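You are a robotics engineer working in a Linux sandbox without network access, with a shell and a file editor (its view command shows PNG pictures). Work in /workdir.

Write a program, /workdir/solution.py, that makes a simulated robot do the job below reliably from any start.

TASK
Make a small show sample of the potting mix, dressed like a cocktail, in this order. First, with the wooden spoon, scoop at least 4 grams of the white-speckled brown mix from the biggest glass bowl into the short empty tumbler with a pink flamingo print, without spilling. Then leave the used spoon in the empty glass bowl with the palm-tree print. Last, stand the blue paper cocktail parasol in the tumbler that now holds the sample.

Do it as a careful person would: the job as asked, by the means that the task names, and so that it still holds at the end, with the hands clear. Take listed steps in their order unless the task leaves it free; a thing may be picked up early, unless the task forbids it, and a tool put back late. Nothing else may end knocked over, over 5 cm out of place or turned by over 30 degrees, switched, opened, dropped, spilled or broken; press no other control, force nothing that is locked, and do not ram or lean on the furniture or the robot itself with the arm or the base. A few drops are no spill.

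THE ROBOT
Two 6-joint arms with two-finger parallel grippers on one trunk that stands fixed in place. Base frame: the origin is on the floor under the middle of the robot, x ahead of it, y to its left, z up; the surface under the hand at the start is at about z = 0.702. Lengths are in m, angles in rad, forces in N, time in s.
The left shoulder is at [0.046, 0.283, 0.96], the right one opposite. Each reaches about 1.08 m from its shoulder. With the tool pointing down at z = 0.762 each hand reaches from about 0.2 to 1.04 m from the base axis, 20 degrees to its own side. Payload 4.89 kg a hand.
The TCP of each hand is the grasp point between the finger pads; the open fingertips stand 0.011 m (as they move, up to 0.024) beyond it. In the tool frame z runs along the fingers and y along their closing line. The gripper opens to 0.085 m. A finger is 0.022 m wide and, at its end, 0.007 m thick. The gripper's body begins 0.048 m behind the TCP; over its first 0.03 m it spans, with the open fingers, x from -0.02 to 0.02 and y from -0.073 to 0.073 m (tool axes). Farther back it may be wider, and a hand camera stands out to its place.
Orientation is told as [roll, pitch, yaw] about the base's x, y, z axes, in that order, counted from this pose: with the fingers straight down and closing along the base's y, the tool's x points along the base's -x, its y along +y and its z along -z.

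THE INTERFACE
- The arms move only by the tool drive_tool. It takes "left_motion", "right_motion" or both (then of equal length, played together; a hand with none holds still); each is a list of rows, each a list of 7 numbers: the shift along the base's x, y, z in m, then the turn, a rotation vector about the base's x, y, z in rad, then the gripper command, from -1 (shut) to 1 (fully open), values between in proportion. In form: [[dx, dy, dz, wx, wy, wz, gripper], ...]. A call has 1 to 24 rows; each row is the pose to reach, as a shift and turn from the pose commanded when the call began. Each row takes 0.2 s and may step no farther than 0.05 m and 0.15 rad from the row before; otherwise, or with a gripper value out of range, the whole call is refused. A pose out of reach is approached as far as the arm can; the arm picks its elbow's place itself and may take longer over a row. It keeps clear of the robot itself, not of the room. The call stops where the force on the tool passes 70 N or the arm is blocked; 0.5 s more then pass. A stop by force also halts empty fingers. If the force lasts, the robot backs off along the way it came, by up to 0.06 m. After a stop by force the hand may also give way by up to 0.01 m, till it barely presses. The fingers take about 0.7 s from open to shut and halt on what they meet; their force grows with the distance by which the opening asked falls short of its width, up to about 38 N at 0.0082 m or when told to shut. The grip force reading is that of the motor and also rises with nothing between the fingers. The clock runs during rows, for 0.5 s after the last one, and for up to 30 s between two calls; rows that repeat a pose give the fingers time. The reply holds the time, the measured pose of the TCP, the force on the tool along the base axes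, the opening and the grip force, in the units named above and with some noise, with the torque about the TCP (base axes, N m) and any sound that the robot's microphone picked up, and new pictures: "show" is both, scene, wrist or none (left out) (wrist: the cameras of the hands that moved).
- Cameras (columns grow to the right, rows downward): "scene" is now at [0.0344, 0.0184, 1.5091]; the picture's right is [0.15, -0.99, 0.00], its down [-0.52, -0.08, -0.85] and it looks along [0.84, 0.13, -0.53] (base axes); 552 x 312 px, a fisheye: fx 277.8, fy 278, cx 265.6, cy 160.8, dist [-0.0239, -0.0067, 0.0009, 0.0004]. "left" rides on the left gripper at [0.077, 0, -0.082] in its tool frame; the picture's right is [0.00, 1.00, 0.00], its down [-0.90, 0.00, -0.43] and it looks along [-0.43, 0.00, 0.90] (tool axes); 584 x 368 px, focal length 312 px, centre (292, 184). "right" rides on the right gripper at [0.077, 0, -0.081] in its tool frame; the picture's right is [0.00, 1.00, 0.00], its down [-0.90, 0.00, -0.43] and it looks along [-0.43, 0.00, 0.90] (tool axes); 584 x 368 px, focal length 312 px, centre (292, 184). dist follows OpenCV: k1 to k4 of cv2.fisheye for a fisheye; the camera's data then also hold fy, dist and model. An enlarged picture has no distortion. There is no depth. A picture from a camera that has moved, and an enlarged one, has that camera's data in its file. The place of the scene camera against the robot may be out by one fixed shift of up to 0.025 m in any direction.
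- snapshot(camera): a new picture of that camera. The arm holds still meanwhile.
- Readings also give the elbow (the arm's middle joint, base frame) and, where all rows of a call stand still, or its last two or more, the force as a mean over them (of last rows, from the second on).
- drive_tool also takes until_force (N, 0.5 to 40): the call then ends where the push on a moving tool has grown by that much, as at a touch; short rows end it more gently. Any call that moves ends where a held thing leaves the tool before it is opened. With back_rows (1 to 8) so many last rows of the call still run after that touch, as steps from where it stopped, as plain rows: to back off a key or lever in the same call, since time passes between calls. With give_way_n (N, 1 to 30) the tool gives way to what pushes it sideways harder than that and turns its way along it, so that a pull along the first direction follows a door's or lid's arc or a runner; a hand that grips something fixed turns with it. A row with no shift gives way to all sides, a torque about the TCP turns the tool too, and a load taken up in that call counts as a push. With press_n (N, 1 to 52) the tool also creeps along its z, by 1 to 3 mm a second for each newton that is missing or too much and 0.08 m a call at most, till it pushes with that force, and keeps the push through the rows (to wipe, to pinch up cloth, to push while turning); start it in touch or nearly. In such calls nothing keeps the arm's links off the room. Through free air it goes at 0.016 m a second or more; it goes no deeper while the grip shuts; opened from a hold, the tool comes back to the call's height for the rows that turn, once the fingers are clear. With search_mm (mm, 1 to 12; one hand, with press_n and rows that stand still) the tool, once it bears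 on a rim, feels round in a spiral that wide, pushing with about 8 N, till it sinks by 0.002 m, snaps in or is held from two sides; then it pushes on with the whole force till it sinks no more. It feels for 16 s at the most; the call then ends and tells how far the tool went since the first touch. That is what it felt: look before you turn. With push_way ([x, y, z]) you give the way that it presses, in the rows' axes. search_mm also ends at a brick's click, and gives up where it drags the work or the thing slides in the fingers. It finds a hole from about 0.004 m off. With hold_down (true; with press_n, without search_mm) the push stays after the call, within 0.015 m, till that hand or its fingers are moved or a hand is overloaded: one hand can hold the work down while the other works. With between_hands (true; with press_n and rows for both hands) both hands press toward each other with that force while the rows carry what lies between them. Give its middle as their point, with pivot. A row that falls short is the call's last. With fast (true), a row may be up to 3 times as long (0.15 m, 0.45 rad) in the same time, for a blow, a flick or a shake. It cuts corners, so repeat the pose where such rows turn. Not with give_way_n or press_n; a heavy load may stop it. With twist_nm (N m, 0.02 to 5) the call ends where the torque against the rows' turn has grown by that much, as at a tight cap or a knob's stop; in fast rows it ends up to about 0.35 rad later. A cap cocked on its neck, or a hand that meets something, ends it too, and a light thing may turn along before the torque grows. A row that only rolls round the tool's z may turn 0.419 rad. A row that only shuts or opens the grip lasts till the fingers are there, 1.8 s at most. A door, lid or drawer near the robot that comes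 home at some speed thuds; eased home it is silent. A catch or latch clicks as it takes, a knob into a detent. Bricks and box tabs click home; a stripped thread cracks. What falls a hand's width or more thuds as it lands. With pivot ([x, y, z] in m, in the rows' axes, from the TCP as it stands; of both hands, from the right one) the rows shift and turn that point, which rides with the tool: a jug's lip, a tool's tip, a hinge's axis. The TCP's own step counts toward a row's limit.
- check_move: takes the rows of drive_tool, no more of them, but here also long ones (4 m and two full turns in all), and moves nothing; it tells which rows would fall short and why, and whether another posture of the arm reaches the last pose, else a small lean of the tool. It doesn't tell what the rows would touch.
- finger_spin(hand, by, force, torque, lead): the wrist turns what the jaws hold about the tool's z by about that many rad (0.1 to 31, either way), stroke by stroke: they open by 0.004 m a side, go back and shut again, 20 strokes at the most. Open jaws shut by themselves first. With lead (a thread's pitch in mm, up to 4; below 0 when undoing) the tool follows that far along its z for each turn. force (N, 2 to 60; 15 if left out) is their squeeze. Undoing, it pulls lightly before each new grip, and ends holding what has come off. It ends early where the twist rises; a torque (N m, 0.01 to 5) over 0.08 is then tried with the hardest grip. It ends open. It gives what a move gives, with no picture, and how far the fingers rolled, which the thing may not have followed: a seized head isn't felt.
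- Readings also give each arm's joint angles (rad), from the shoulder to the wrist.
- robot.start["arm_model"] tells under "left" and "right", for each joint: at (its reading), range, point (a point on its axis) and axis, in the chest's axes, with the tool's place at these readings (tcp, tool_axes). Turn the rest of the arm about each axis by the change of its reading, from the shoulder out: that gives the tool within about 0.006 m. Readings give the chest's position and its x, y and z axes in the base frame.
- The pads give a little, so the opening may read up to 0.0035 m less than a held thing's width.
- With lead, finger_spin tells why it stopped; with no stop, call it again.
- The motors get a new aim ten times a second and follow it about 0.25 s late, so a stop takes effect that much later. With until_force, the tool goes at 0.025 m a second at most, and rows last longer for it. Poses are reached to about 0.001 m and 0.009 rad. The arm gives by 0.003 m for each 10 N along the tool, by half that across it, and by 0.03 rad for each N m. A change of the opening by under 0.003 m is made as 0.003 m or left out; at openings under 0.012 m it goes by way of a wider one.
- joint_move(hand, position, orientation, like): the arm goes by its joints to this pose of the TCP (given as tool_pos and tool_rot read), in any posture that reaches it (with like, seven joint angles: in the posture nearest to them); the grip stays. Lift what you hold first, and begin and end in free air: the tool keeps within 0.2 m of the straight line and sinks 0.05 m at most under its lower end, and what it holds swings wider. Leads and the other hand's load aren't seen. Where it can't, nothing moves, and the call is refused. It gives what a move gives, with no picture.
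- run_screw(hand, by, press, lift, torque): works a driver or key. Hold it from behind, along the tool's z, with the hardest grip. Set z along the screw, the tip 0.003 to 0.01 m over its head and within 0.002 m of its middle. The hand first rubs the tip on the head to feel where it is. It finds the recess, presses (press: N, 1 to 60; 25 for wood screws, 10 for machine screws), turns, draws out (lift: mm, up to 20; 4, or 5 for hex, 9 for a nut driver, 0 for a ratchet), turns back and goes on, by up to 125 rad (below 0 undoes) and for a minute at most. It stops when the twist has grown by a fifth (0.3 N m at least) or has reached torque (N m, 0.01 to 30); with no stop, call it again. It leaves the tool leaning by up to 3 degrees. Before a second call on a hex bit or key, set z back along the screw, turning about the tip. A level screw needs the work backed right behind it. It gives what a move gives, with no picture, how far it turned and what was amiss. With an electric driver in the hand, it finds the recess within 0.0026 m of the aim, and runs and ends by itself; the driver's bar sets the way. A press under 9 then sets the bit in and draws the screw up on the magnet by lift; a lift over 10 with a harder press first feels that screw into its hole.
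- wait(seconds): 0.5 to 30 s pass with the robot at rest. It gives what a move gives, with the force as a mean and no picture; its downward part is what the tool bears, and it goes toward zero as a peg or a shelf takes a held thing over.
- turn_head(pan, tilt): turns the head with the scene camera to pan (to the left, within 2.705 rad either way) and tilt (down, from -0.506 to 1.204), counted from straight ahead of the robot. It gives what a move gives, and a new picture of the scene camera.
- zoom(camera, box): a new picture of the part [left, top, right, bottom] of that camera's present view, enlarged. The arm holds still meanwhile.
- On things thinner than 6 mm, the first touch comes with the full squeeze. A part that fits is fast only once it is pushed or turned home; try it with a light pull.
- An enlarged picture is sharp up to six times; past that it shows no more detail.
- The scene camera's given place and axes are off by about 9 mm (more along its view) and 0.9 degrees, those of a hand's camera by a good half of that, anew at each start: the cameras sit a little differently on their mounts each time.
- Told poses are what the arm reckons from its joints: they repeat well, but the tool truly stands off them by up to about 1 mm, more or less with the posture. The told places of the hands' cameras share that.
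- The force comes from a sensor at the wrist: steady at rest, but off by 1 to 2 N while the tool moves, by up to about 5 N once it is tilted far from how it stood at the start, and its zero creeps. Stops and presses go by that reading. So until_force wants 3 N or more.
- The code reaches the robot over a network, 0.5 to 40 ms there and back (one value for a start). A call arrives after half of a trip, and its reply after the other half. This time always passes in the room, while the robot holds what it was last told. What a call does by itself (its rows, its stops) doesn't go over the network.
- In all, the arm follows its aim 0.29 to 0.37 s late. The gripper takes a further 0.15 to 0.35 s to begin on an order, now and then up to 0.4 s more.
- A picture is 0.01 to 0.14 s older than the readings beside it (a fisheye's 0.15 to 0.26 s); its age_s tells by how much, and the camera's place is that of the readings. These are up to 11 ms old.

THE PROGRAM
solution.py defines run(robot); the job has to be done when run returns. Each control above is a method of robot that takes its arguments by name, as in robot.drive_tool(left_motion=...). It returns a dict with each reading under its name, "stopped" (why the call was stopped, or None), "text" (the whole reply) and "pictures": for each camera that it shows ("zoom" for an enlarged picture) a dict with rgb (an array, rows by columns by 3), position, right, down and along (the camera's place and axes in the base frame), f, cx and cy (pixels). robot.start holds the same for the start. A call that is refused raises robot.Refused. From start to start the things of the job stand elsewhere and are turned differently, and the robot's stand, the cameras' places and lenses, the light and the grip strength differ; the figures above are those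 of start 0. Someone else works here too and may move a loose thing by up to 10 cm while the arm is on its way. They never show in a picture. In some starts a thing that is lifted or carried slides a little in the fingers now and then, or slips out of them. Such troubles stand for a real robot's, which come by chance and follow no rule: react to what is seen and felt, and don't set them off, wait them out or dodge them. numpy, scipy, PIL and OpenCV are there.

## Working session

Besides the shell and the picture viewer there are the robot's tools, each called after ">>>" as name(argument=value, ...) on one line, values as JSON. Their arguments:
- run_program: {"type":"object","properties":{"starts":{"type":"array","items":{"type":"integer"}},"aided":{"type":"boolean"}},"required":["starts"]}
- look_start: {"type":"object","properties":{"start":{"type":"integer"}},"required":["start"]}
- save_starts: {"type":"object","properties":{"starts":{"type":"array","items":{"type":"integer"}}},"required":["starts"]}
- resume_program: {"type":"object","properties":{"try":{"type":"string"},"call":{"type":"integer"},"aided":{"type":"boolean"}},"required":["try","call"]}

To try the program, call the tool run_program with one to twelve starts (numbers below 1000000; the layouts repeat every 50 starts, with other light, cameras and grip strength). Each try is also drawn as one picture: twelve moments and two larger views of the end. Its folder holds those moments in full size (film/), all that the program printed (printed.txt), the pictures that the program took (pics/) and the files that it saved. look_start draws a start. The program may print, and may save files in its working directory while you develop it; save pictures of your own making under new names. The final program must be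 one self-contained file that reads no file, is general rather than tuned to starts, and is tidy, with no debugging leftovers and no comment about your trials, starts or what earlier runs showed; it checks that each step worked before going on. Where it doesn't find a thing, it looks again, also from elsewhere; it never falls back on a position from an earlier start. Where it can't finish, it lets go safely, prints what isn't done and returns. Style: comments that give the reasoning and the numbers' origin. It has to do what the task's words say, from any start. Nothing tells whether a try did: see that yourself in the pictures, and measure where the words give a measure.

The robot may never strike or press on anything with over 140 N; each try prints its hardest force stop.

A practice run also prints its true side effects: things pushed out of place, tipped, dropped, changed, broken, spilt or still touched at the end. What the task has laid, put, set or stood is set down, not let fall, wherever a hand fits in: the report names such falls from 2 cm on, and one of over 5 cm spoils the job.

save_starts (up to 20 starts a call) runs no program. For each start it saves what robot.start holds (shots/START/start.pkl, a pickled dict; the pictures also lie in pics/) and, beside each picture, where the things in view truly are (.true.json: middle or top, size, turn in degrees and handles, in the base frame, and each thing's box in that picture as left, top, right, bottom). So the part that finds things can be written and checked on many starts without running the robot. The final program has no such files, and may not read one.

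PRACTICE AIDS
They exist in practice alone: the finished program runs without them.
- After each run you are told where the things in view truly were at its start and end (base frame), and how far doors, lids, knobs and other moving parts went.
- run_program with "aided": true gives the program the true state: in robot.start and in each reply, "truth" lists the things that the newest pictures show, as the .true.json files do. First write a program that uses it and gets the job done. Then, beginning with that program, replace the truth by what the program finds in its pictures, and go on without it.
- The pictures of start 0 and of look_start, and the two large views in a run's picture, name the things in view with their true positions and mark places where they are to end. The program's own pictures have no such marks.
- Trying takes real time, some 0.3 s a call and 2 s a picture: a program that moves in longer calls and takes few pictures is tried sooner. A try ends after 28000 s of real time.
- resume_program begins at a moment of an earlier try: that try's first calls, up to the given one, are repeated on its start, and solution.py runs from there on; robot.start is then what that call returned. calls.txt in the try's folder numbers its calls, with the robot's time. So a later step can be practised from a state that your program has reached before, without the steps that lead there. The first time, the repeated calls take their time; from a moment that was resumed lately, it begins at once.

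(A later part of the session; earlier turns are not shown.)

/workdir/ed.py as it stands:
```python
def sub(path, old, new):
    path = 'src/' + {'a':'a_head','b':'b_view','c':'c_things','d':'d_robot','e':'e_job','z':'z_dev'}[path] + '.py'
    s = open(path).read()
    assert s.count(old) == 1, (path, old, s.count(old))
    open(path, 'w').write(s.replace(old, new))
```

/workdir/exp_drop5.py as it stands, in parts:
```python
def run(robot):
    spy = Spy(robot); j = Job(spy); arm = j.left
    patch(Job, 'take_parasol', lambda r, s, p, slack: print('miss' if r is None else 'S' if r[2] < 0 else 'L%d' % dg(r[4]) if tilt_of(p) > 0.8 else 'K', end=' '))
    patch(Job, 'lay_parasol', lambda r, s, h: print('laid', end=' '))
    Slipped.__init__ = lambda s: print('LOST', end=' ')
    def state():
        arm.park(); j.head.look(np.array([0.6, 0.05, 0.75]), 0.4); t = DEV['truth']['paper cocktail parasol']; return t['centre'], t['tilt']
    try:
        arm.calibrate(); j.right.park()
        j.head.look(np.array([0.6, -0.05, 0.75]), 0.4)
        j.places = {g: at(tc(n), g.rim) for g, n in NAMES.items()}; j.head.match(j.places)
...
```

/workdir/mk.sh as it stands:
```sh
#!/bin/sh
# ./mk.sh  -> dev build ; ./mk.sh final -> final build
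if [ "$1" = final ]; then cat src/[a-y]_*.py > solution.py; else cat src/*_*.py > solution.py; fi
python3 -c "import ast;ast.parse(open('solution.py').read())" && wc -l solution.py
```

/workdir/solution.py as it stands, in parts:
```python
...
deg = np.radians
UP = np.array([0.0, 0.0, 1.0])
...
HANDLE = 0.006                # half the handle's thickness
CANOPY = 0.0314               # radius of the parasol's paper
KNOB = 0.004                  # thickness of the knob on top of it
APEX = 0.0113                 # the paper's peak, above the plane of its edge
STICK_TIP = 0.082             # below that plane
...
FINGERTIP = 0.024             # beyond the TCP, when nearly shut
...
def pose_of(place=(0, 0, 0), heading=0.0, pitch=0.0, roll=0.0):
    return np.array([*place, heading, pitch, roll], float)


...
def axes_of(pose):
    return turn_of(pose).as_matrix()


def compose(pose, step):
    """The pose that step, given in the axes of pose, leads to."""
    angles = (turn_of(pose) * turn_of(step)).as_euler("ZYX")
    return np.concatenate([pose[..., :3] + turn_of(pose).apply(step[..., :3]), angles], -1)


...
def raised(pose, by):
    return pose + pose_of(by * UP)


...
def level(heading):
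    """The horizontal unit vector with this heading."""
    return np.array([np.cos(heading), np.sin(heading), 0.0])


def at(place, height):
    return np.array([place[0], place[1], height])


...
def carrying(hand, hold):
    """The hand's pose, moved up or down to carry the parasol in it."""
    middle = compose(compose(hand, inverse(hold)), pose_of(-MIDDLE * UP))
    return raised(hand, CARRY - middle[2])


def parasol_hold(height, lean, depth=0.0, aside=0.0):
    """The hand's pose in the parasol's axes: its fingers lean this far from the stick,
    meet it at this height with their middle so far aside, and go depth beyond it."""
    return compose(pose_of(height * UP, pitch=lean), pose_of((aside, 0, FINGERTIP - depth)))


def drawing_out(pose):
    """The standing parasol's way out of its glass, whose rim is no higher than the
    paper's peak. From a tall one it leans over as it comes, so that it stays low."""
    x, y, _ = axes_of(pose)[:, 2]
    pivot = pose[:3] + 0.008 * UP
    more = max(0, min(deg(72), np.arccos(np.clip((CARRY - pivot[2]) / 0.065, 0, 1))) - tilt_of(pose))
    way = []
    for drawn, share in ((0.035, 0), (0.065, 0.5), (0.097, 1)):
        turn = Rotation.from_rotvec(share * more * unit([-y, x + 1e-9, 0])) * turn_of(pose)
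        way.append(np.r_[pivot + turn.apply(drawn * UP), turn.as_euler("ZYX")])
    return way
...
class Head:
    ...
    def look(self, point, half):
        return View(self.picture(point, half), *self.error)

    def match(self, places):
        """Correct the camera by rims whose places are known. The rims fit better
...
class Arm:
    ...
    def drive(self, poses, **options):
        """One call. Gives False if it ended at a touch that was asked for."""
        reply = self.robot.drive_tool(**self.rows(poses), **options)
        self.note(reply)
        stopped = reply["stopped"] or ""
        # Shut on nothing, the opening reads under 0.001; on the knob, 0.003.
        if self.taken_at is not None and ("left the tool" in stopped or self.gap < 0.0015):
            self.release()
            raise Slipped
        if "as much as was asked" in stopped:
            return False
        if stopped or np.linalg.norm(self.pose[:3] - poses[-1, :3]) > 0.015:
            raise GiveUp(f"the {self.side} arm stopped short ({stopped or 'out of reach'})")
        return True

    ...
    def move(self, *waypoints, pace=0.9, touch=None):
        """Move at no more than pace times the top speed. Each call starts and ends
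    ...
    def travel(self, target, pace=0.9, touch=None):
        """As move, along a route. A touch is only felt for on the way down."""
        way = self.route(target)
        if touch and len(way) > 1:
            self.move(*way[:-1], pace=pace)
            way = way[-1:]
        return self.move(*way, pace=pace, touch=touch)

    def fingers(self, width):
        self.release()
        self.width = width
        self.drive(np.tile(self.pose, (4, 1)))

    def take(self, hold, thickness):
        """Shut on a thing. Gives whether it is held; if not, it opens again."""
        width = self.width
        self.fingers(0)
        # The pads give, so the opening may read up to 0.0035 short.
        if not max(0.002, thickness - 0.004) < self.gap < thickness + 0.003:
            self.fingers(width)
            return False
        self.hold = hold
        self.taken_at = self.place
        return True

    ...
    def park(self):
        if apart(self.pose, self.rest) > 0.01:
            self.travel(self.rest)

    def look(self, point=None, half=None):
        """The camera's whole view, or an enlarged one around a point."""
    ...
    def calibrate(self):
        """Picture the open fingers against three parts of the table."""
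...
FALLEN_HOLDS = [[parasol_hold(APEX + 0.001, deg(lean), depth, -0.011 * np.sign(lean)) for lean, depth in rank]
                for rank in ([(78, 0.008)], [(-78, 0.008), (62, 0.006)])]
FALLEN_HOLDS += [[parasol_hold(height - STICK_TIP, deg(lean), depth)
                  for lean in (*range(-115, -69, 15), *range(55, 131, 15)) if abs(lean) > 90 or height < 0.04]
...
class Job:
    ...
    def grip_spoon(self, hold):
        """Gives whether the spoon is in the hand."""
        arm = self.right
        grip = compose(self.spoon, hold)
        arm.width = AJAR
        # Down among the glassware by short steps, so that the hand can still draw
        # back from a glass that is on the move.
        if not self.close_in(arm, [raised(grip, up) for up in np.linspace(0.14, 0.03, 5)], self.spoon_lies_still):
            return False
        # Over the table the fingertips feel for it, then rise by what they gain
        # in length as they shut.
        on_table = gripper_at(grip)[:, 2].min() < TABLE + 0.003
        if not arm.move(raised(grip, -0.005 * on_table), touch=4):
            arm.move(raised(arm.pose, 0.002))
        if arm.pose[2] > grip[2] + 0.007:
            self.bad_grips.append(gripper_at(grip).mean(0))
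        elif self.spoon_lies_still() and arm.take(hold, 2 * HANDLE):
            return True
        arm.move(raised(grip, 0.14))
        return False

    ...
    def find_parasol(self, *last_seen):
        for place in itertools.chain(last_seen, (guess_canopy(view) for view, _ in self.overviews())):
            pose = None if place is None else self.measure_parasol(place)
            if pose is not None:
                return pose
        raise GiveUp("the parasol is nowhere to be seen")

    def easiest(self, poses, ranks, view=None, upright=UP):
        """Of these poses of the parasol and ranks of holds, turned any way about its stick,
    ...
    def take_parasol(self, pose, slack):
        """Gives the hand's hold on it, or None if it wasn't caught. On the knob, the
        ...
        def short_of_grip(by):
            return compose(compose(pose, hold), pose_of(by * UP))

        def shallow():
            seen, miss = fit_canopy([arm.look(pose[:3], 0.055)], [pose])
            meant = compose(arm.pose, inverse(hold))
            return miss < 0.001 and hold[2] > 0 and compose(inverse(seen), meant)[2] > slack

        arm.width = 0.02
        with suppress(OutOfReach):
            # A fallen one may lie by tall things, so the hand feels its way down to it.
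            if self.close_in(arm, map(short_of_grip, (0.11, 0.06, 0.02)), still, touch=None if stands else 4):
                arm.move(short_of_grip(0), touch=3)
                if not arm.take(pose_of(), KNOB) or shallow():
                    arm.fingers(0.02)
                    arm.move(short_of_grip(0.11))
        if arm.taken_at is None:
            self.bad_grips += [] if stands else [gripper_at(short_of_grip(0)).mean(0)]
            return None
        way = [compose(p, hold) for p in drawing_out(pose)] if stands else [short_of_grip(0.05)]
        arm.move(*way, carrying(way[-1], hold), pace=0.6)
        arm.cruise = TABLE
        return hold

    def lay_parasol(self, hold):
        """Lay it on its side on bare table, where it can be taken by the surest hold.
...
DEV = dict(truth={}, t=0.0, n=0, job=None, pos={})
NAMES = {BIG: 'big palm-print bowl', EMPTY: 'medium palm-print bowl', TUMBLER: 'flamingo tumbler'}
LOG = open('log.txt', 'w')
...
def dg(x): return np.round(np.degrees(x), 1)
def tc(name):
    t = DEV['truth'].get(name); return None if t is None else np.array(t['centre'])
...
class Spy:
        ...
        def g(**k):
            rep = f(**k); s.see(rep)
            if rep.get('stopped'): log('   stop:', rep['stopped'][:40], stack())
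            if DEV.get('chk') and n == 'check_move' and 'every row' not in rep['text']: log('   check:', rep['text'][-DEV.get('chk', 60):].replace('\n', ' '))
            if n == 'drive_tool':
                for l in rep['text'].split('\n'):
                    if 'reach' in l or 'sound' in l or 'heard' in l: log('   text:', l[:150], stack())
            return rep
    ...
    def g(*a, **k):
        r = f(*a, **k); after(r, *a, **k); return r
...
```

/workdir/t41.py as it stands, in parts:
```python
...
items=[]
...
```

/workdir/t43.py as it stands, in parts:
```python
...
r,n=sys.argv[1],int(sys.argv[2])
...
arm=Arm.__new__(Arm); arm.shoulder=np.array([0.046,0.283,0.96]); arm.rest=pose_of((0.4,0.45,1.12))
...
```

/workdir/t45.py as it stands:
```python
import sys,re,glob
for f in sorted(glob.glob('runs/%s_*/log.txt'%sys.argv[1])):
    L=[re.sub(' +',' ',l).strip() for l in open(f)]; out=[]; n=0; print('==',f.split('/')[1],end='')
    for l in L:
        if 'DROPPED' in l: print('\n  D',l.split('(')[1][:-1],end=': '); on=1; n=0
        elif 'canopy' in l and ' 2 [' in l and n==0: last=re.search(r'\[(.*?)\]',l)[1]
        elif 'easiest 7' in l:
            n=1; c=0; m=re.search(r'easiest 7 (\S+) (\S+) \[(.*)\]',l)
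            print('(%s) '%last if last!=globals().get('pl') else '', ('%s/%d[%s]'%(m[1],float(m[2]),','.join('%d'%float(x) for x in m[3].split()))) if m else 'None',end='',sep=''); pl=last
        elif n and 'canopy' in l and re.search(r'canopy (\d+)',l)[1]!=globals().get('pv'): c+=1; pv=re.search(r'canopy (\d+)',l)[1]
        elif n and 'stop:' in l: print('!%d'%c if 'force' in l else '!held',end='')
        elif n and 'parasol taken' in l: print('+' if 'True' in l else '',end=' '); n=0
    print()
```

```bash
cd /workdir && cat > exp_edge.py <<'EOF'

def run(robot):
    spy = Spy(robot); j = Job(spy); arm = j.left
    def tr(): t = DEV['truth']['paper cocktail parasol']; return t['centre'], t['tilt']
    try:
        arm.calibrate(); j.right.park()
        j.head.look(np.array([0.6, -0.05, 0.75]), 0.4)
        j.places = {g: at(tc(n), g.rim) for g, n in NAMES.items()}; j.head.match(j.places)
        for _ in range(4):
            with suppress(Slipped):
                hold = j.take_parasol(j.find_parasol(), 0.002)
                if hold is not None: pose = j.lay_parasol(hold); break
        for lean, depth, width in [(100, 0.008, 0.02), (70, 0.008, 0.02), (70, 0.011, 0.03), (55, 0.008, 0.03), (70, 0.005, 0.02), (85, 0.012, 0.02)]:
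            pose = j.find_parasol(pose[:3])
            holds = [compose(pose_of((CANOPY, 0, 0), pitch=deg(lean)), pose_of((FINGERTIP - depth) * UP, deg(s))) for s in (90, -90)]
            _, hold = j.easiest([pose], [holds], arm.look())
            hand = compose(pose, hold); arm.width = width
            arm.travel(compose(hand, pose_of(0.06 * UP))); ok = arm.move(hand, touch=3)
            arm.fingers(0); g = arm.gap
            j.head.look(pose[:3], 0.08); a = tr()
            arm.move(raised(arm.pose, 0.08)); arm.move(arm.pose + pose_of((0.0, 0.05, 0))); arm.move(arm.pose + pose_of((0.0, -0.05, 0)))
            j.head.look(pose[:3] + 0.08 * UP, 0.08); b = tr()
            print(lean, depth, dg(hand[3:]), ok, 'gap', g, arm.gap, a, b, DEV['n'], end=' ')
            arm.move(hand, touch=3); arm.fingers(0.028); arm.move(raised(arm.pose, 0.1)); j.head.look(pose[:3], 0.08); print(tr())
    except Exception: traceback.print_exc(file=LOG); print(traceback.format_exc()[-220:])
EOF
./mk.sh && cat exp_edge.py >> solution.py
```

```text
1572 solution.py
```

>>> run_program(starts=[305,308], aided=true)

```text
start 305: the program ran to its end; ended at 110 s after 180 calls; force stops 0; side effects: none; picture: runs/082_start305/film.png
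truly, at the start (base frame, m): wooden spoon middle [0.545, -0.115, 0.71], turned 88.0 degrees; big palm-print bowl middle [0.9, -0.056, 0.758], turned -90.0 degrees; flamingo tumbler middle [0.413, -0.037, 0.745], turned -17.0 degrees; medium palm-print bowl middle [0.675, -0.125, 0.742], turned -85.0 degrees; paper cocktail parasol middle [0.921, 0.169, 0.83], turned -85.0 degrees; small flamingo bowl middle [0.71, 0.245, 0.738], turned -35.0 degrees; flour scoop middle [0.565, 0.18, 0.723], turned -86.0 degrees; plain glass tumbler middle [0.615, 0.375, 0.745], turned -20.0 degrees; palm-print tumbler middle [0.74, 0.385, 0.745], turned 0.0 degrees; small palm-print bowl middle [0.725, 0.075, 0.738], turned -70.0 degrees; potted climbing plant middle [0.79, -0.32, 0.815], turned -90.0 degrees; small nursery pot middle [0.595, -0.37, 0.744], turned -90.0 degrees; potted tradescantia middle [0.909, 0.308, 0.863], turned -90.0 degrees; tall flamingo glass middle [0.929, 0.17, 0.782], turned -90.0 degrees
truly, at the end (base frame, m): wooden spoon middle [0.545, -0.115, 0.71], turned 88.0 degrees; big palm-print bowl middle [0.9, -0.056, 0.758], turned -90.0 degrees; flamingo tumbler middle [0.413, -0.037, 0.745], turned -17.0 degrees; medium palm-print bowl middle [0.675, -0.125, 0.742], turned -85.0 degrees; paper cocktail parasol middle [0.426, 0.131, 0.745], turned 18.0 degrees; flour scoop middle [0.565, 0.18, 0.723], turned -86.0 degrees; left table drawer middle [0.455, 0.057, 0.597], slid to 0.0 (shut 0.0, open 0.3); small palm-print bowl middle [0.725, 0.075, 0.738], turned -70.0 degrees; small flamingo bowl middle [0.71, 0.245, 0.738], turned -35.0 degrees; small nursery pot middle [0.595, -0.37, 0.744], turned -90.0 degrees
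truly, parts that move: pull-out reading board slides from 0 (shut) to 150 (open) mm: 150 at the start, 150 to 150 on the way, 150 at the end; left table drawer slides from 0 (shut) to 300 (open) mm: 0 at the start, 0 to 0 on the way, 0 at the end
100 0.008 [ 0.6  5.1 31.4] True gap 0.002 0.002 ([0.424, 0.129, 0.722], 73) ([0.424, 0.126, 0.804], 78) 15 ([0.425, 0.124, 0.72], 70)
70 0.008 [-1.8 -1.9  1. ] True gap 0.0041 0.0013 ([0.426, 0.116, 0.727], 80) ([0.425, 0.103, 0.822], 111) 21 ([0.426, 0.131, 0.745], 148)
         ~~~~~~~^^^^^^
  File "solution.py", line 79, in turn_of
    return Rotation.from_euler("ZYX", pose[..., 3:])
                                      ~~~~^^^^^^^^^
TypeError: 'NoneType' object is not subscriptable

start 308: the program ran to its end; ended at 105 s after 180 calls; force stops 0; side effects: none; picture: runs/082_start308/film.png
truly, at the start (base frame, m): wooden spoon middle [0.505, -0.204, 0.71], turned -83.0 degrees; big palm-print bowl middle [0.9, -0.105, 0.758], turned -90.0 degrees; flamingo tumbler middle [0.387, -0.084, 0.745], turned 21.0 degrees; medium palm-print bowl middle [0.675, -0.175, 0.742], turned -85.0 degrees; paper cocktail parasol middle [0.921, 0.12, 0.83], turned -85.0 degrees; small nursery pot middle [0.595, -0.42, 0.744], turned -90.0 degrees; small flamingo bowl middle [0.71, 0.195, 0.738], turned -35.0 degrees; flour scoop middle [0.565, 0.13, 0.723], turned -86.0 degrees; potted climbing plant middle [0.79, -0.37, 0.815], turned -90.0 degrees; small palm-print bowl middle [0.725, 0.025, 0.738], turned -70.0 degrees; plain glass tumbler middle [0.615, 0.325, 0.745], turned -20.0 degrees; palm-print tumbler middle [0.74, 0.335, 0.745], turned 0.0 degrees; potted tradescantia middle [0.909, 0.259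, 0.863], turned -90.0 degrees; tall flamingo glass middle [0.929, 0.121, 0.782], turned -90.0 degrees
truly, at the end (base frame, m): wooden spoon middle [0.505, -0.204, 0.71], turned -83.0 degrees; big palm-print bowl middle [0.9, -0.105, 0.758], turned -90.0 degrees; flamingo tumbler middle [0.387, -0.084, 0.745], turned 21.0 degrees; medium palm-print bowl middle [0.675, -0.175, 0.742], turned -85.0 degrees; paper cocktail parasol middle [0.424, 0.081, 0.745], turned 19.0 degrees; flour scoop middle [0.565, 0.13, 0.723], turned -86.0 degrees; left table drawer middle [0.455, 0.007, 0.597], slid to 0.0 (shut 0.0, open 0.3); small palm-print bowl middle [0.725, 0.025, 0.738], turned -70.0 degrees; small nursery pot middle [0.595, -0.42, 0.744], turned -90.0 degrees; small flamingo bowl middle [0.71, 0.195, 0.738], turned -35.0 degrees
truly, parts that move: pull-out reading board slides from 0 (shut) to 150 (open) mm: 150 at the start, 150 to 150 on the way, 150 at the end; left table drawer slides from 0 (shut) to 300 (open) mm: 0 at the start, 0 to 0 on the way, 0 at the end
100 0.008 [ 3.   9.6 31.2] True gap 0.0024 0.002 ([0.423, 0.079, 0.724], 75) ([0.423, 0.077, 0.803], 78) 15 ([0.424, 0.073, 0.72], 70)
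70 0.008 [-0.  -1.7  1. ] True gap 0.0052 0.0016 ([0.425, 0.068, 0.724], 76) ([0.424, 0.051, 0.82], 109) 21 ([0.424, 0.081, 0.745], 148)
         ~~~~~~~^^^^^^
  File "solution.py", line 79, in turn_of
    return Rotation.from_euler("ZYX", pose[..., 3:])
                                      ~~~~^^^^^^^^^
TypeError: 'NoneType' object is not subscriptable
```

```bash
cd /workdir && python3 - <<'EOF'
from ed import sub
sub('c','''def drawing_out(pose):''','''def paper_hold(lean, side, turn=0.0):
    """As parasol_hold, for a pinch on the faces of the paper, 0.008 in from its edge."""
    edge = pose_of(CANOPY * level(turn), turn, lean)
    return compose(edge, pose_of((FINGERTIP - 0.008) * UP, side * np.pi / 2))


def flattened(hold):
    """What becomes of a hold on the paper as the fingers shut, since the parasol
    turns till its paper lies flat between them. None for any other hold."""
    edge = compose(hold, pose_of((0.008 - FINGERTIP) * UP))
    if np.hypot(*edge[:2]) < CANOPY / 2:
        return None
    return paper_hold(np.arctan2(CANOPY, -APEX), np.sign(axes_of(hold)[2, 1]), np.arctan2(edge[1], edge[0]))


def drawing_out(pose):''')
sub('e','''FALLEN_HOLDS += [[parasol_hold(height - STICK_TIP''','''FALLEN_HOLDS += [[paper_hold(deg(lean), side) for lean in (55, 70, 90, 110) for side in (1, -1)]]
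FALLEN_HOLDS += [[parasol_hold(height - STICK_TIP''')
sub('d','''        # Shut on nothing, the opening reads under 0.001; on the knob, 0.003.
        if self.taken_at is not None and ("left the tool" in stopped or self.gap < 0.0015):''','''        # Shut on nothing, the opening reads under 0.001; on paper, 0.0015.
        if self.taken_at is not None and ("left the tool" in stopped or self.gap < 0.001):''')
sub('d','''    def take(self, hold, thickness):
        """Shut on a thing. Gives whether it is held; if not, it opens again."""
        width = self.width
        self.fingers(0)
        # The pads give, so the opening may read up to 0.0035 short.
        if not max(0.002, thickness - 0.004) < self.gap < thickness + 0.003:
''','''    def take(self, hold, least, most):
        """Shut on a thing. Gives whether the opening lies in this range; if not, it opens again."""
        width = self.width
        self.fingers(0)
        if not least < self.gap < most:
''')
sub('e','arm.take(hold, 2 * HANDLE)','arm.take(hold, 2 * HANDLE - 0.004, 2 * HANDLE + 0.003)')
sub('e','''            return miss < 0.001 and hold[2] > 0 and''','''            return miss < 0.001 and hold[2] > APEX and''')
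sub('e','''                if not arm.take(pose_of(), KNOB) or shallow():''','''                if not arm.take(pose_of(), KNOB / 2 if flat is None else 0.001, 2 * KNOB) or shallow():''')
sub('e','''        arm.width = 0.02
        with suppress(OutOfReach):''','''        arm.width, flat = 0.02, flattened(hold)
        with suppress(OutOfReach):''')
sub('e','''        arm.move(*way, carrying(way[-1], hold), pace=0.6)''','''        hold = hold if flat is None else flat
        arm.move(*way, carrying(way[-1], hold), pace=0.6)''')
s=open('exp_drop5.py').read().replace("'S' if r[2] < 0 else","'P' if flattened(r) is not None else 'S' if r[2] < 0 else"); open('exp_drop5.py','w').write(s)
s=open('t45.py').read().replace("easiest 7","easiest 8"); open('t45.py','w').write(s)
EOF
python3 t43.py 079_start305 15;  python3 t43.py 079_start301 65; python3 t43.py 079_start279 73; ./mk.sh && (echo DROPS=2; cat exp_drop5.py) >> solution.py
```

```text
[ 0.814  0.168  0.729  1.571  0.22  -1.207] 0.0002700424815293554
[('big bowl', array([ 0.9  , -0.056,  0.815])), ('empty bowl', array([ 0.675, -0.125,  0.783])), ('tumbler', array([ 0.413, -0.037,  0.787])), ('small bowl', array([0.725, 0.076, 0.775])), ('small bowl', array([0.708, 0.243, 0.775]))]
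2.99 2 [90.  0. 55.] [ 83.  -6. -15.] [1.   0.16 0.29 0.94 0.55 0.04 0.  ]
3.00 2 [90.  0. 55.] [ 85.  -1. -15.] [1.   0.3  0.3  0.92 0.47 0.01 0.  ]
3.00 2 [90.  0. 55.] [ 81. -11. -14.] [1.   0.03 0.28 0.96 0.63 0.09 0.  ]
3.01 2 [90.  0. 55.] [ 86.   3. -15.] [1.   0.44 0.3  0.89 0.38 0.   0.  ]
3.03 2 [-90.   0. -55.] [-95.   1.  15.] [1.   0.3  0.33 0.92 0.47 0.01 0.  ]
3.04 2 [-90.   0. -55.] [-97.   6.  15.] [1.   0.16 0.34 0.94 0.55 0.04 0.  ]
3.04 2 [-90.   0. -55.] [-94.  -3.  15.] [1.   0.44 0.33 0.89 0.38 0.   0.  ]
1.1126232147216797
[ 0.814  0.116  0.729  3.142  1.191 -0.352] 0.00043900468415493843
[('big bowl', array([ 0.9  , -0.056,  0.815])), ('empty bowl', array([ 0.675, -0.125,  0.783])), ('tumbler', array([0.391, 0.049, 0.787])), ('small bowl', array([0.727, 0.071, 0.775]))]
3.52 2 [-90.   0. -70.] [-62. -16.  -1.] [1.   0.87 0.22 0.94 0.48 0.02 0.  ]
3.54 2 [-90.   0. -70.] [-64. -11.  -1.] [1.   0.78 0.22 0.98 0.49 0.07 0.  ]
3.63 2 [-90.   0. -70.] [-60. -21.  -2.] [1.   0.97 0.21 0.9  0.54 0.   0.  ]
3.65 2 [-90.   0. -70.] [-66.  -7.  -1.] [1.   0.71 0.23 1.02 0.59 0.11 0.  ]
3.72 2 [90.  0. 70.] [118.  16.   1.] [1.   0.87 0.41 0.94 0.48 0.02 0.  ]
3.72 2 [90.  0. 70.] [116.  11.   1.] [1.   0.78 0.4  0.98 0.49 0.07 0.  ]
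3.74 2 [-90.   0. -70.] [-68.  -2.  -0.] [1.   0.66 0.24 1.06 0.63 0.15 0.  ]
1.0084757804870605
[ 0.862  0.178  0.731  3.142  1.199 -0.157] 0.00016008565500566537
[('big bowl', array([ 0.9  , -0.006,  0.815])), ('empty bowl', array([ 0.675, -0.075,  0.783])), ('tumbler', array([0.305, 0.066, 0.787])), ('small bowl', array([0.724, 0.125, 0.775]))]
2.93 1 [ 0. 62.  0.] [13. -7. -6.] [0.5  0.58 0.04 0.96 0.48 0.37 0.  ]
2.99 1 [ 0. 62.  0.] [ 15.  -6. -11.] [0.5  0.68 0.05 0.93 0.47 0.36 0.  ]
3.05 1 [ 0. 62.  0.] [10. -7. -1.] [0.5  0.49 0.04 0.98 0.65 0.4  0.  ]
3.06 1 [ 0. 62.  0.] [ 17.  -6. -15.] [0.5  0.8  0.06 0.9  0.47 0.32 0.  ]
3.10 1 [ 0. 62.  0.] [ 20.  -5. -20.] [0.5  0.92 0.07 0.88 0.46 0.27 0.  ]
3.12 2 [-90.   0. -55.] [-87.  17.  13.] [1.   0.35 0.3  1.1  0.34 0.03 0.  ]
3.14 1 [ 0. 62.  0.] [ 22.  -4. -25.] [0.5  1.05 0.08 0.85 0.46 0.2  0.  ]
1.066324234008789
1588 solution.py
```

>>> run_program(starts=[305,304,301,279,306,307,308,309], aided=true)

```text
start 305: the program ran to its end; ended at 574 s after 729 calls; force stops 0; side effects: none; picture: runs/083_start305/film.png
truly, at the start (base frame, m): wooden spoon middle [0.545, -0.115, 0.71], turned 88.0 degrees; big palm-print bowl middle [0.9, -0.056, 0.758], turned -90.0 degrees; flamingo tumbler middle [0.413, -0.037, 0.745], turned -17.0 degrees; medium palm-print bowl middle [0.675, -0.125, 0.742], turned -85.0 degrees; paper cocktail parasol middle [0.921, 0.169, 0.83], turned -85.0 degrees; small flamingo bowl middle [0.71, 0.245, 0.738], turned -35.0 degrees; flour scoop middle [0.565, 0.18, 0.723], turned -86.0 degrees; plain glass tumbler middle [0.615, 0.375, 0.745], turned -20.0 degrees; palm-print tumbler middle [0.74, 0.385, 0.745], turned 0.0 degrees; small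 palm-print bowl middle [0.725, 0.075, 0.738], turned -70.0 degrees; potted climbing plant middle [0.79, -0.32, 0.815], turned -90.0 degrees; small nursery pot middle [0.595, -0.37, 0.744], turned -90.0 degrees; potted tradescantia middle [0.909, 0.308, 0.863], turned -90.0 degrees; tall flamingo glass middle [0.929, 0.17, 0.782], turned -90.0 degrees
truly, at the end (base frame, m): wooden spoon middle [0.545, -0.115, 0.71], turned 88.0 degrees; big palm-print bowl middle [0.9, -0.056, 0.758], turned -90.0 degrees; flamingo tumbler middle [0.413, -0.037, 0.745], turned -17.0 degrees; medium palm-print bowl middle [0.675, -0.125, 0.742], turned -85.0 degrees; paper cocktail parasol middle [0.422, 0.196, 0.72], turned -7.0 degrees; flour scoop middle [0.565, 0.18, 0.723], turned -86.0 degrees; left table drawer middle [0.455, 0.057, 0.597], slid to 0.0 (shut 0.0, open 0.3); small palm-print bowl middle [0.725, 0.075, 0.738], turned -70.0 degrees; small flamingo bowl middle [0.71, 0.245, 0.738], turned -35.0 degrees; small nursery pot middle [0.595, -0.37, 0.744], turned -90.0 degrees
truly, parts that move: pull-out reading board slides from 0 (shut) to 150 (open) mm: 150 at the start, 150 to 150 on the way, 150 at the end; left table drawer slides from 0 (shut) to 300 (open) mm: 0 at the start, 0 to 0 on the way, 0 at the end
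K dropped 0.00 ([0.838, 0.149, 0.72], 70) P laid P laid P laid P laid P laid P laid P laid P laid P laid P laid P laid P laid P laid P laid n.py", line 951, in tries
    raise GiveUp(trouble)
<run_path>.GiveUp: the parasol doesn't come to stand in the tumbler

start 304: the program ran to its end; ended at 518 s after 1693 calls; force stops 0; side effects: parasol was dropped, not set down; picture: runs/083_start304/film.png
truly, at the start (base frame, m): wooden spoon middle [0.595, -0.115, 0.71], turned 88.0 degrees; big palm-print bowl middle [0.95, -0.056, 0.758], turned -90.0 degrees; flamingo tumbler middle [0.426, 0.004, 0.745], turned -168.0 degrees; medium palm-print bowl middle [0.725, -0.125, 0.742], turned -85.0 degrees; paper cocktail parasol middle [0.971, 0.169, 0.83], turned -85.0 degrees; potted climbing plant middle [0.84, -0.32, 0.815], turned -90.0 degrees; small nursery pot middle [0.645, -0.37, 0.744], turned -90.0 degrees; small flamingo bowl middle [0.76, 0.245, 0.738], turned -35.0 degrees; flour scoop middle [0.615, 0.18, 0.723], turned -86.0 degrees; plain glass tumbler middle [0.665, 0.375, 0.745], turned -20.0 degrees; small palm-print bowl middle [0.775, 0.075, 0.738], turned -70.0 degrees; palm-print tumbler middle [0.79, 0.385, 0.745], turned 0.0 degrees; potted tradescantia middle [0.959, 0.308, 0.863], turned -90.0 degrees; tall flamingo glass middle [0.979, 0.17, 0.782], turned -90.0 degrees; kitchen scale middle [0.685, -0.575, 0.711], turned -90.0 degrees
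truly, at the end (base frame, m): wooden spoon middle [0.595, -0.115, 0.71], turned 88.0 degrees; big palm-print bowl middle [0.95, -0.056, 0.758], turned -90.0 degrees; flamingo tumbler middle [0.426, 0.004, 0.745], turned -168.0 degrees; medium palm-print bowl middle [0.725, -0.125, 0.742], turned -85.0 degrees; paper cocktail parasol middle [0.818, 0.147, 0.746], turned 103.0 degrees; small palm-print bowl middle [0.775, 0.075, 0.738], turned -70.0 degrees; flour scoop middle [0.615, 0.18, 0.723], turned -86.0 degrees; small flamingo bowl middle [0.76, 0.245, 0.738], turned -35.0 degrees; flamingo stirrer middle [0.994, 0.183, 0.809], turned -96.0 degrees; spotted paper straw middle [1.0, 0.17, 0.825], turned -91.0 degrees; tall flamingo glass middle [0.988, 0.175, 0.782], turned -94.0 degrees; plain glass tumbler middle [0.665, 0.375, 0.745], turned -20.0 degrees; left table drawer middle [0.505, 0.057, 0.597], slid to 0.0 (shut 0.0, open 0.3); potted climbing plant middle [0.84, -0.32, 0.815], turned -90.0 degrees
truly, parts that move: pull-out reading board slides from 0 (shut) to 150 (open) mm: 150 at the start, 150 to 150 on the way, 150 at the end; left table drawer slides from 0 (shut) to 300 (open) mm: 0 at the start, 0 to 0 on the way, 0 at the end
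K dropped 0.00 ([0.893, 0.166, 0.72], 70) LOST S laid LOST L78 ok 8 149
K dropped -0.01 ([0.947, 0.129, 0.72], 70) LOST P laid L78 ok 10 126
LOST K dropped 0.10 ([0.899, 0.138, 0.72], 70) LOST solution.py:1353: UserWarning: Gimbal lock detected. Setting third angle to zero since it is not possible to uniquely determine all angles.
  for near in (carrying(hand, hold), compose(hand, pose_of(0.11 * UP))))
miss miss miss miss miss miss miss miss miss miss miss miss miss n.py", line 951, in tries
    raise GiveUp(trouble)
<run_path>.GiveUp: the parasol doesn't come to stand in the tumbler

start 301: the program ran to its end; ended at 763 s after 981 calls; force stops 0; side effects: parasol was dropped, not set down; picture: runs/083_start301/film.png
truly, at the start (base frame, m): wooden spoon middle [0.545, -0.115, 0.71], turned 88.0 degrees; big palm-print bowl middle [0.9, -0.056, 0.758], turned -90.0 degrees; flamingo tumbler middle [0.391, 0.049, 0.745], turned -131.0 degrees; medium palm-print bowl middle [0.675, -0.125, 0.742], turned -85.0 degrees; paper cocktail parasol middle [0.921, 0.169, 0.83], turned -85.0 degrees; potted climbing plant middle [0.79, -0.32, 0.815], turned -90.0 degrees; small nursery pot middle [0.595, -0.37, 0.744], turned -90.0 degrees; small flamingo bowl middle [0.71, 0.245, 0.738], turned -35.0 degrees; flour scoop middle [0.565, 0.18, 0.723], turned -86.0 degrees; plain glass tumbler middle [0.615, 0.375, 0.745], turned -20.0 degrees; palm-print tumbler middle [0.74, 0.385, 0.745], turned 0.0 degrees; small palm-print bowl middle [0.725, 0.075, 0.738], turned -70.0 degrees; flamingo tumbler middle [0.979, -0.21, 0.745], turned -90.0 degrees; potted tradescantia middle [0.909, 0.308, 0.863], turned -90.0 degrees; kitchen scale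 middle [0.635, -0.575, 0.711], turned -90.0 degrees; tall flamingo glass middle [0.929, 0.17, 0.782], turned -90.0 degrees
truly, at the end (base frame, m): wooden spoon middle [0.545, -0.115, 0.71], turned 88.0 degrees; big palm-print bowl middle [0.9, -0.056, 0.758], turned -90.0 degrees; flamingo tumbler middle [0.391, 0.049, 0.745], turned -131.0 degrees; medium palm-print bowl middle [0.675, -0.125, 0.742], turned -85.0 degrees; paper cocktail parasol middle [0.368, 0.036, 0.76], turned 87.0 degrees; small nursery pot middle [0.595, -0.37, 0.744], turned -90.0 degrees; plain glass tumbler middle [0.615, 0.375, 0.745], turned -20.0 degrees
truly, parts that move: pull-out reading board slides from 0 (shut) to 150 (open) mm: 150 at the start, 150 to 150 on the way, 150 at the end; left table drawer slides from 0 (shut) to 300 (open) mm: 0 at the start, 0 to 0 on the way, 0 at the end
K dropped 0.00 ([0.839, 0.163, 0.72], 70) P laid L78 ok 8 96
K dropped 0.10 ([0.834, 0.116, 0.72], 70) miss P laid P laid P laid P laid P laid P laid P laid P laid P laid P laid P laid P laid L78 ok 9 515
K dropped 0.04 ([0.864, 0.152, 0.72], 70) L78 ok 9 52

start 279: the program ran to its end; ended at 655 s after 976 calls; force stops 0; side effects: none; picture: runs/083_start279/film.png
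truly, at the start (base frame, m): wooden spoon middle [0.493, -0.104, 0.71], turned 110.0 degrees; big palm-print bowl middle [0.9, -0.006, 0.758], turned -90.0 degrees; flamingo tumbler middle [0.305, 0.066, 0.745], turned -140.0 degrees; medium palm-print bowl middle [0.675, -0.075, 0.742], turned -85.0 degrees; paper cocktail parasol middle [0.921, 0.219, 0.83], turned -85.0 degrees; small flamingo bowl middle [0.71, 0.295, 0.738], turned -35.0 degrees; plain glass tumbler middle [0.615, 0.425, 0.745], turned -20.0 degrees; palm-print tumbler middle [0.74, 0.435, 0.745], turned 0.0 degrees; flamingo stirrer middle [0.938, 0.229, 0.808], turned -89.0 degrees; flour scoop middle [0.565, 0.23, 0.723], turned -86.0 degrees; small nursery pot middle [0.595, -0.32, 0.744], turned -90.0 degrees; potted tradescantia middle [0.909, 0.358, 0.863], turned -90.0 degrees; spotted paper straw middle [0.942, 0.215, 0.825], turned -88.0 degrees; small palm-print bowl middle [0.725, 0.125, 0.738], turned -70.0 degrees; potted climbing plant middle [0.79, -0.27, 0.815], turned -90.0 degrees; tall flamingo glass middle [0.929, 0.22, 0.782], turned -90.0 degrees
truly, at the end (base frame, m): wooden spoon middle [0.493, -0.104, 0.71], turned 110.0 degrees; big palm-print bowl middle [0.9, -0.006, 0.758], turned -90.0 degrees; flamingo tumbler middle [0.305, 0.066, 0.745], turned -140.0 degrees; medium palm-print bowl middle [0.675, -0.075, 0.742], turned -85.0 degrees; paper cocktail parasol middle [0.282, 0.054, 0.76], turned 118.0 degrees; plain glass tumbler middle [0.615, 0.425, 0.745], turned -20.0 degrees; small nursery pot middle [0.595, -0.32, 0.744], turned -90.0 degrees; kitchen scale tare button middle [0.549, -0.58, 0.721], slid to -0.0 (shut 0.0, open 0.002)
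truly, parts that move: pull-out reading board slides from 0 (shut) to 150 (open) mm: 150 at the start, 150 to 150 on the way, 150 at the end; left table drawer slides from 0 (shut) to 300 (open) mm: 0 at the start, 0 to 0 on the way, 0 at the end; kitchen scale tare button slides from 0 (shut) to 2 (open) mm: -0 at the start, -0 to -0 on the way, -0 at the end
K dropped 0.00 ([0.858, 0.214, 0.72], 70) LOST P laid LOST L78 ok 11 154
K dropped 0.09 ([0.689, 0.107, 0.773], 148) miss miss miss LOST S laid LOST L78 ok 9 259
K dropped -0.01 ([0.893, 0.154, 0.72], 70) P laid P laid L78 ok 10 137

start 306: the program ran to its end; ended at 243 s after 288 calls; force stops 0; side effects: parasol is still touched; picture: runs/083_start306/film.png
truly, at the start (base frame, m): wooden spoon middle [0.595, -0.065, 0.71], turned 88.0 degrees; big palm-print bowl middle [0.95, -0.006, 0.758], turned -90.0 degrees; flamingo tumbler middle [0.491, 0.088, 0.745], turned -26.0 degrees; medium palm-print bowl middle [0.725, -0.075, 0.742], turned -85.0 degrees; paper cocktail parasol middle [0.971, 0.219, 0.83], turned -85.0 degrees; flour scoop middle [0.615, 0.23, 0.723], turned -86.0 degrees; small nursery pot middle [0.645, -0.32, 0.744], turned -90.0 degrees; plain glass tumbler middle [0.665, 0.425, 0.745], turned -20.0 degrees; small flamingo bowl middle [0.76, 0.295, 0.738], turned -35.0 degrees; potted climbing plant middle [0.84, -0.27, 0.815], turned -90.0 degrees; small palm-print bowl middle [0.775, 0.125, 0.738], turned -70.0 degrees; left table drawer middle [0.505, 0.107, 0.597], slid to 0.0 (shut 0.0, open 0.3)
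truly, at the end (base frame, m): wooden spoon middle [0.595, -0.065, 0.71], turned 88.0 degrees; big palm-print bowl middle [0.95, -0.006, 0.758], turned -90.0 degrees; flamingo tumbler middle [0.491, 0.088, 0.745], turned -26.0 degrees; medium palm-print bowl middle [0.725, -0.075, 0.742], turned -85.0 degrees; paper cocktail parasol middle [0.394, 0.206, 0.874], turned 167.0 degrees; flour scoop middle [0.615, 0.23, 0.723], turned -86.0 degrees; left table drawer middle [0.505, 0.107, 0.597], slid to 0.0 (shut 0.0, open 0.3); small flamingo bowl middle [0.76, 0.295, 0.738], turned -35.0 degrees; small palm-print bowl middle [0.775, 0.125, 0.738], turned -70.0 degrees
truly, parts that move: left table drawer slides from 0 (shut) to 300 (open) mm: 0 at the start, 0 to 0 on the way, 0 at the end
K dropped 0.00 ([0.895, 0.202, 0.72], 70) P laid P laid P LOST S laid L78 OfReach(f"a place is out of the {self.side} arm's reach")
<run_path>.OutOfReach: a place is out of the left arm's reach

start 307: the program ran to its end; ended at 155 s after 914 calls; force stops 0; side effects: none; picture: runs/083_start307/film.png
truly, at the start (base frame, m): wooden spoon middle [0.569, -0.176, 0.71], turned -88.0 degrees; big palm-print bowl middle [0.95, -0.106, 0.758], turned -90.0 degrees; flamingo tumbler middle [0.384, -0.041, 0.745], turned -170.0 degrees; medium palm-print bowl middle [0.725, -0.175, 0.742], turned -85.0 degrees; paper cocktail parasol middle [0.971, 0.119, 0.83], turned -85.0 degrees; flour scoop middle [0.615, 0.13, 0.723], turned -86.0 degrees; small nursery pot middle [0.645, -0.42, 0.744], turned -90.0 degrees; small flamingo bowl middle [0.76, 0.195, 0.738], turned -35.0 degrees; potted climbing plant middle [0.84, -0.37, 0.815], turned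 -90.0 degrees; small palm-print bowl middle [0.775, 0.025, 0.738], turned -70.0 degrees; plain glass tumbler middle [0.665, 0.325, 0.745], turned -20.0 degrees; palm-print tumbler middle [0.79, 0.335, 0.745], turned 0.0 degrees
truly, at the end (base frame, m): wooden spoon middle [0.569, -0.176, 0.71], turned -88.0 degrees; big palm-print bowl middle [0.95, -0.106, 0.758], turned -90.0 degrees; flamingo tumbler middle [0.384, -0.041, 0.745], turned -170.0 degrees; medium palm-print bowl middle [0.725, -0.175, 0.742], turned -85.0 degrees; paper cocktail parasol middle [0.832, 0.146, 0.745], turned -107.0 degrees; small palm-print bowl middle [0.775, 0.025, 0.738], turned -70.0 degrees; flour scoop middle [0.615, 0.13, 0.723], turned -86.0 degrees; small flamingo bowl middle [0.76, 0.195, 0.738], turned -35.0 degrees; flamingo stirrer middle [0.998, 0.129, 0.809], turned -90.0 degrees; spotted paper straw middle [1.002, 0.116, 0.825], turned -88.0 degrees; plain glass tumbler middle [0.665, 0.325, 0.745], turned -20.0 degrees; tall flamingo glass middle [0.99, 0.122, 0.782], turned -95.0 degrees; palm-print tumbler middle [0.79, 0.335, 0.745], turned 0.0 degrees; left table drawer middle [0.505, 0.007, 0.597], slid to 0.0 (shut 0.0, open 0.3)
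truly, parts that move: left table drawer slides from 0 (shut) to 300 (open) mm: 0 at the start, 0 to 0 on the way, 0 at the end
K dropped 0.00 ([0.901, 0.103, 0.72], 70) LOST miss miss miss miss miss miss miss miss miss miss miss miss miss n.py", line 951, in tries
    raise GiveUp(trouble)
<run_path>.GiveUp: the parasol doesn't come to stand in the tumbler

start 308: the program ran to its end; ended at 706 s after 937 calls; force stops 0; side effects: parasol was dropped, not set down; picture: runs/083_start308/film.png
truly, at the start (base frame, m): wooden spoon middle [0.505, -0.204, 0.71], turned -83.0 degrees; big palm-print bowl middle [0.9, -0.105, 0.758], turned -90.0 degrees; flamingo tumbler middle [0.387, -0.084, 0.745], turned 21.0 degrees; medium palm-print bowl middle [0.675, -0.175, 0.742], turned -85.0 degrees; paper cocktail parasol middle [0.921, 0.12, 0.83], turned -85.0 degrees; small nursery pot middle [0.595, -0.42, 0.744], turned -90.0 degrees; small flamingo bowl middle [0.71, 0.195, 0.738], turned -35.0 degrees; flour scoop middle [0.565, 0.13, 0.723], turned -86.0 degrees; potted climbing plant middle [0.79, -0.37, 0.815], turned -90.0 degrees; small palm-print bowl middle [0.725, 0.025, 0.738], turned -70.0 degrees; plain glass tumbler middle [0.615, 0.325, 0.745], turned -20.0 degrees; palm-print tumbler middle [0.74, 0.335, 0.745], turned 0.0 degrees; potted tradescantia middle [0.909, 0.259, 0.863], turned -90.0 degrees; tall flamingo glass middle [0.929, 0.121, 0.782], turned -90.0 degrees
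truly, at the end (base frame, m): wooden spoon middle [0.505, -0.204, 0.71], turned -83.0 degrees; big palm-print bowl middle [0.9, -0.105, 0.758], turned -90.0 degrees; flamingo tumbler middle [0.387, -0.084, 0.745], turned 21.0 degrees; medium palm-print bowl middle [0.675, -0.175, 0.742], turned -85.0 degrees; paper cocktail parasol middle [0.394, 0.119, 0.72], turned -3.0 degrees; flour scoop middle [0.565, 0.13, 0.723], turned -86.0 degrees; left table drawer middle [0.455, 0.007, 0.597], slid to 0.0 (shut 0.0, open 0.3); small palm-print bowl middle [0.725, 0.025, 0.738], turned -70.0 degrees; small nursery pot middle [0.595, -0.42, 0.744], turned -90.0 degrees
truly, parts that move: pull-out reading board slides from 0 (shut) to 150 (open) mm: 150 at the start, 150 to 150 on the way, 150 at the end; left table drawer slides from 0 (shut) to 300 (open) mm: 0 at the start, 0 to 0 on the way, 0 at the end
K dropped 0.00 ([0.846, 0.11, 0.72], 70) miss P laid L78 ok 9 115
K dropped 0.10 ([0.845, 0.086, 0.72], 70) P laid P laid P laid P laid P laid P laid P laid P laid P laid P laid P laid P laid P laid P laid n.py", line 951, in tries
    raise GiveUp(trouble)
<run_path>.GiveUp: the parasol doesn't come to stand in the tumbler

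start 309: the program ran to its end; ended at 996 s after 1339 calls; force stops 0; side effects: none; picture: runs/083_start309/film.png
truly, at the start (base frame, m): wooden spoon middle [0.545, -0.065, 0.71], turned 88.0 degrees; big palm-print bowl middle [0.9, -0.006, 0.758], turned -90.0 degrees; flamingo tumbler middle [0.4, 0.021, 0.745], turned 151.0 degrees; medium palm-print bowl middle [0.675, -0.075, 0.742], turned -85.0 degrees; paper cocktail parasol middle [0.921, 0.219, 0.83], turned -85.0 degrees; flour scoop middle [0.565, 0.23, 0.723], turned -86.0 degrees; small flamingo bowl middle [0.71, 0.295, 0.738], turned -35.0 degrees; plain glass tumbler middle [0.615, 0.425, 0.745], turned -20.0 degrees; small nursery pot middle [0.595, -0.32, 0.744], turned -90.0 degrees; small palm-print bowl middle [0.725, 0.125, 0.738], turned -70.0 degrees; palm-print tumbler middle [0.74, 0.435, 0.745], turned 0.0 degrees; potted climbing plant middle [0.79, -0.27, 0.815], turned -90.0 degrees; flamingo stirrer middle [0.938, 0.229, 0.808], turned -89.0 degrees; spotted paper straw middle [0.942, 0.215, 0.825], turned -88.0 degrees; potted tradescantia middle [0.909, 0.358, 0.863], turned -90.0 degrees; tall flamingo glass middle [0.929, 0.22, 0.782], turned -90.0 degrees
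truly, at the end (base frame, m): wooden spoon middle [0.545, -0.065, 0.71], turned 88.0 degrees; big palm-print bowl middle [0.9, -0.006, 0.758], turned -90.0 degrees; flamingo tumbler middle [0.4, 0.021, 0.745], turned 151.0 degrees; medium palm-print bowl middle [0.675, -0.075, 0.742], turned -85.0 degrees; paper cocktail parasol middle [0.377, 0.01, 0.76], turned 42.0 degrees; plain glass tumbler middle [0.615, 0.425, 0.745], turned -20.0 degrees; small nursery pot middle [0.595, -0.32, 0.744], turned -90.0 degrees; kitchen scale tare button middle [0.549, -0.58, 0.721], slid to -0.0 (shut 0.0, open 0.002)
truly, parts that move: kitchen scale tare button slides from 0 (shut) to 2 (open) mm: -0 at the start, -0 to -0 on the way, -0 at the end; pull-out reading board slides from 0 (shut) to 150 (open) mm: 150 at the start, 150 to 150 on the way, 150 at the end; left table drawer slides from 0 (shut) to 300 (open) mm: 0 at the start, 0 to 0 on the way, 0 at the end
K dropped 0.00 ([0.858, 0.215, 0.72], 70) LOST L78 LOST L78 LOST P laid LOST miss P laid LOST LOST LOST L78 ok 11 372
K dropped 0.10 ([0.838, 0.176, 0.72], 70) P laid P laid P laid P laid P laid P laid P laid P LOST LOST miss LOST P laid L78 ok 11 451
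miss K dropped -0.01 ([0.887, 0.181, 0.72], 70) L62 ok 12 50
```

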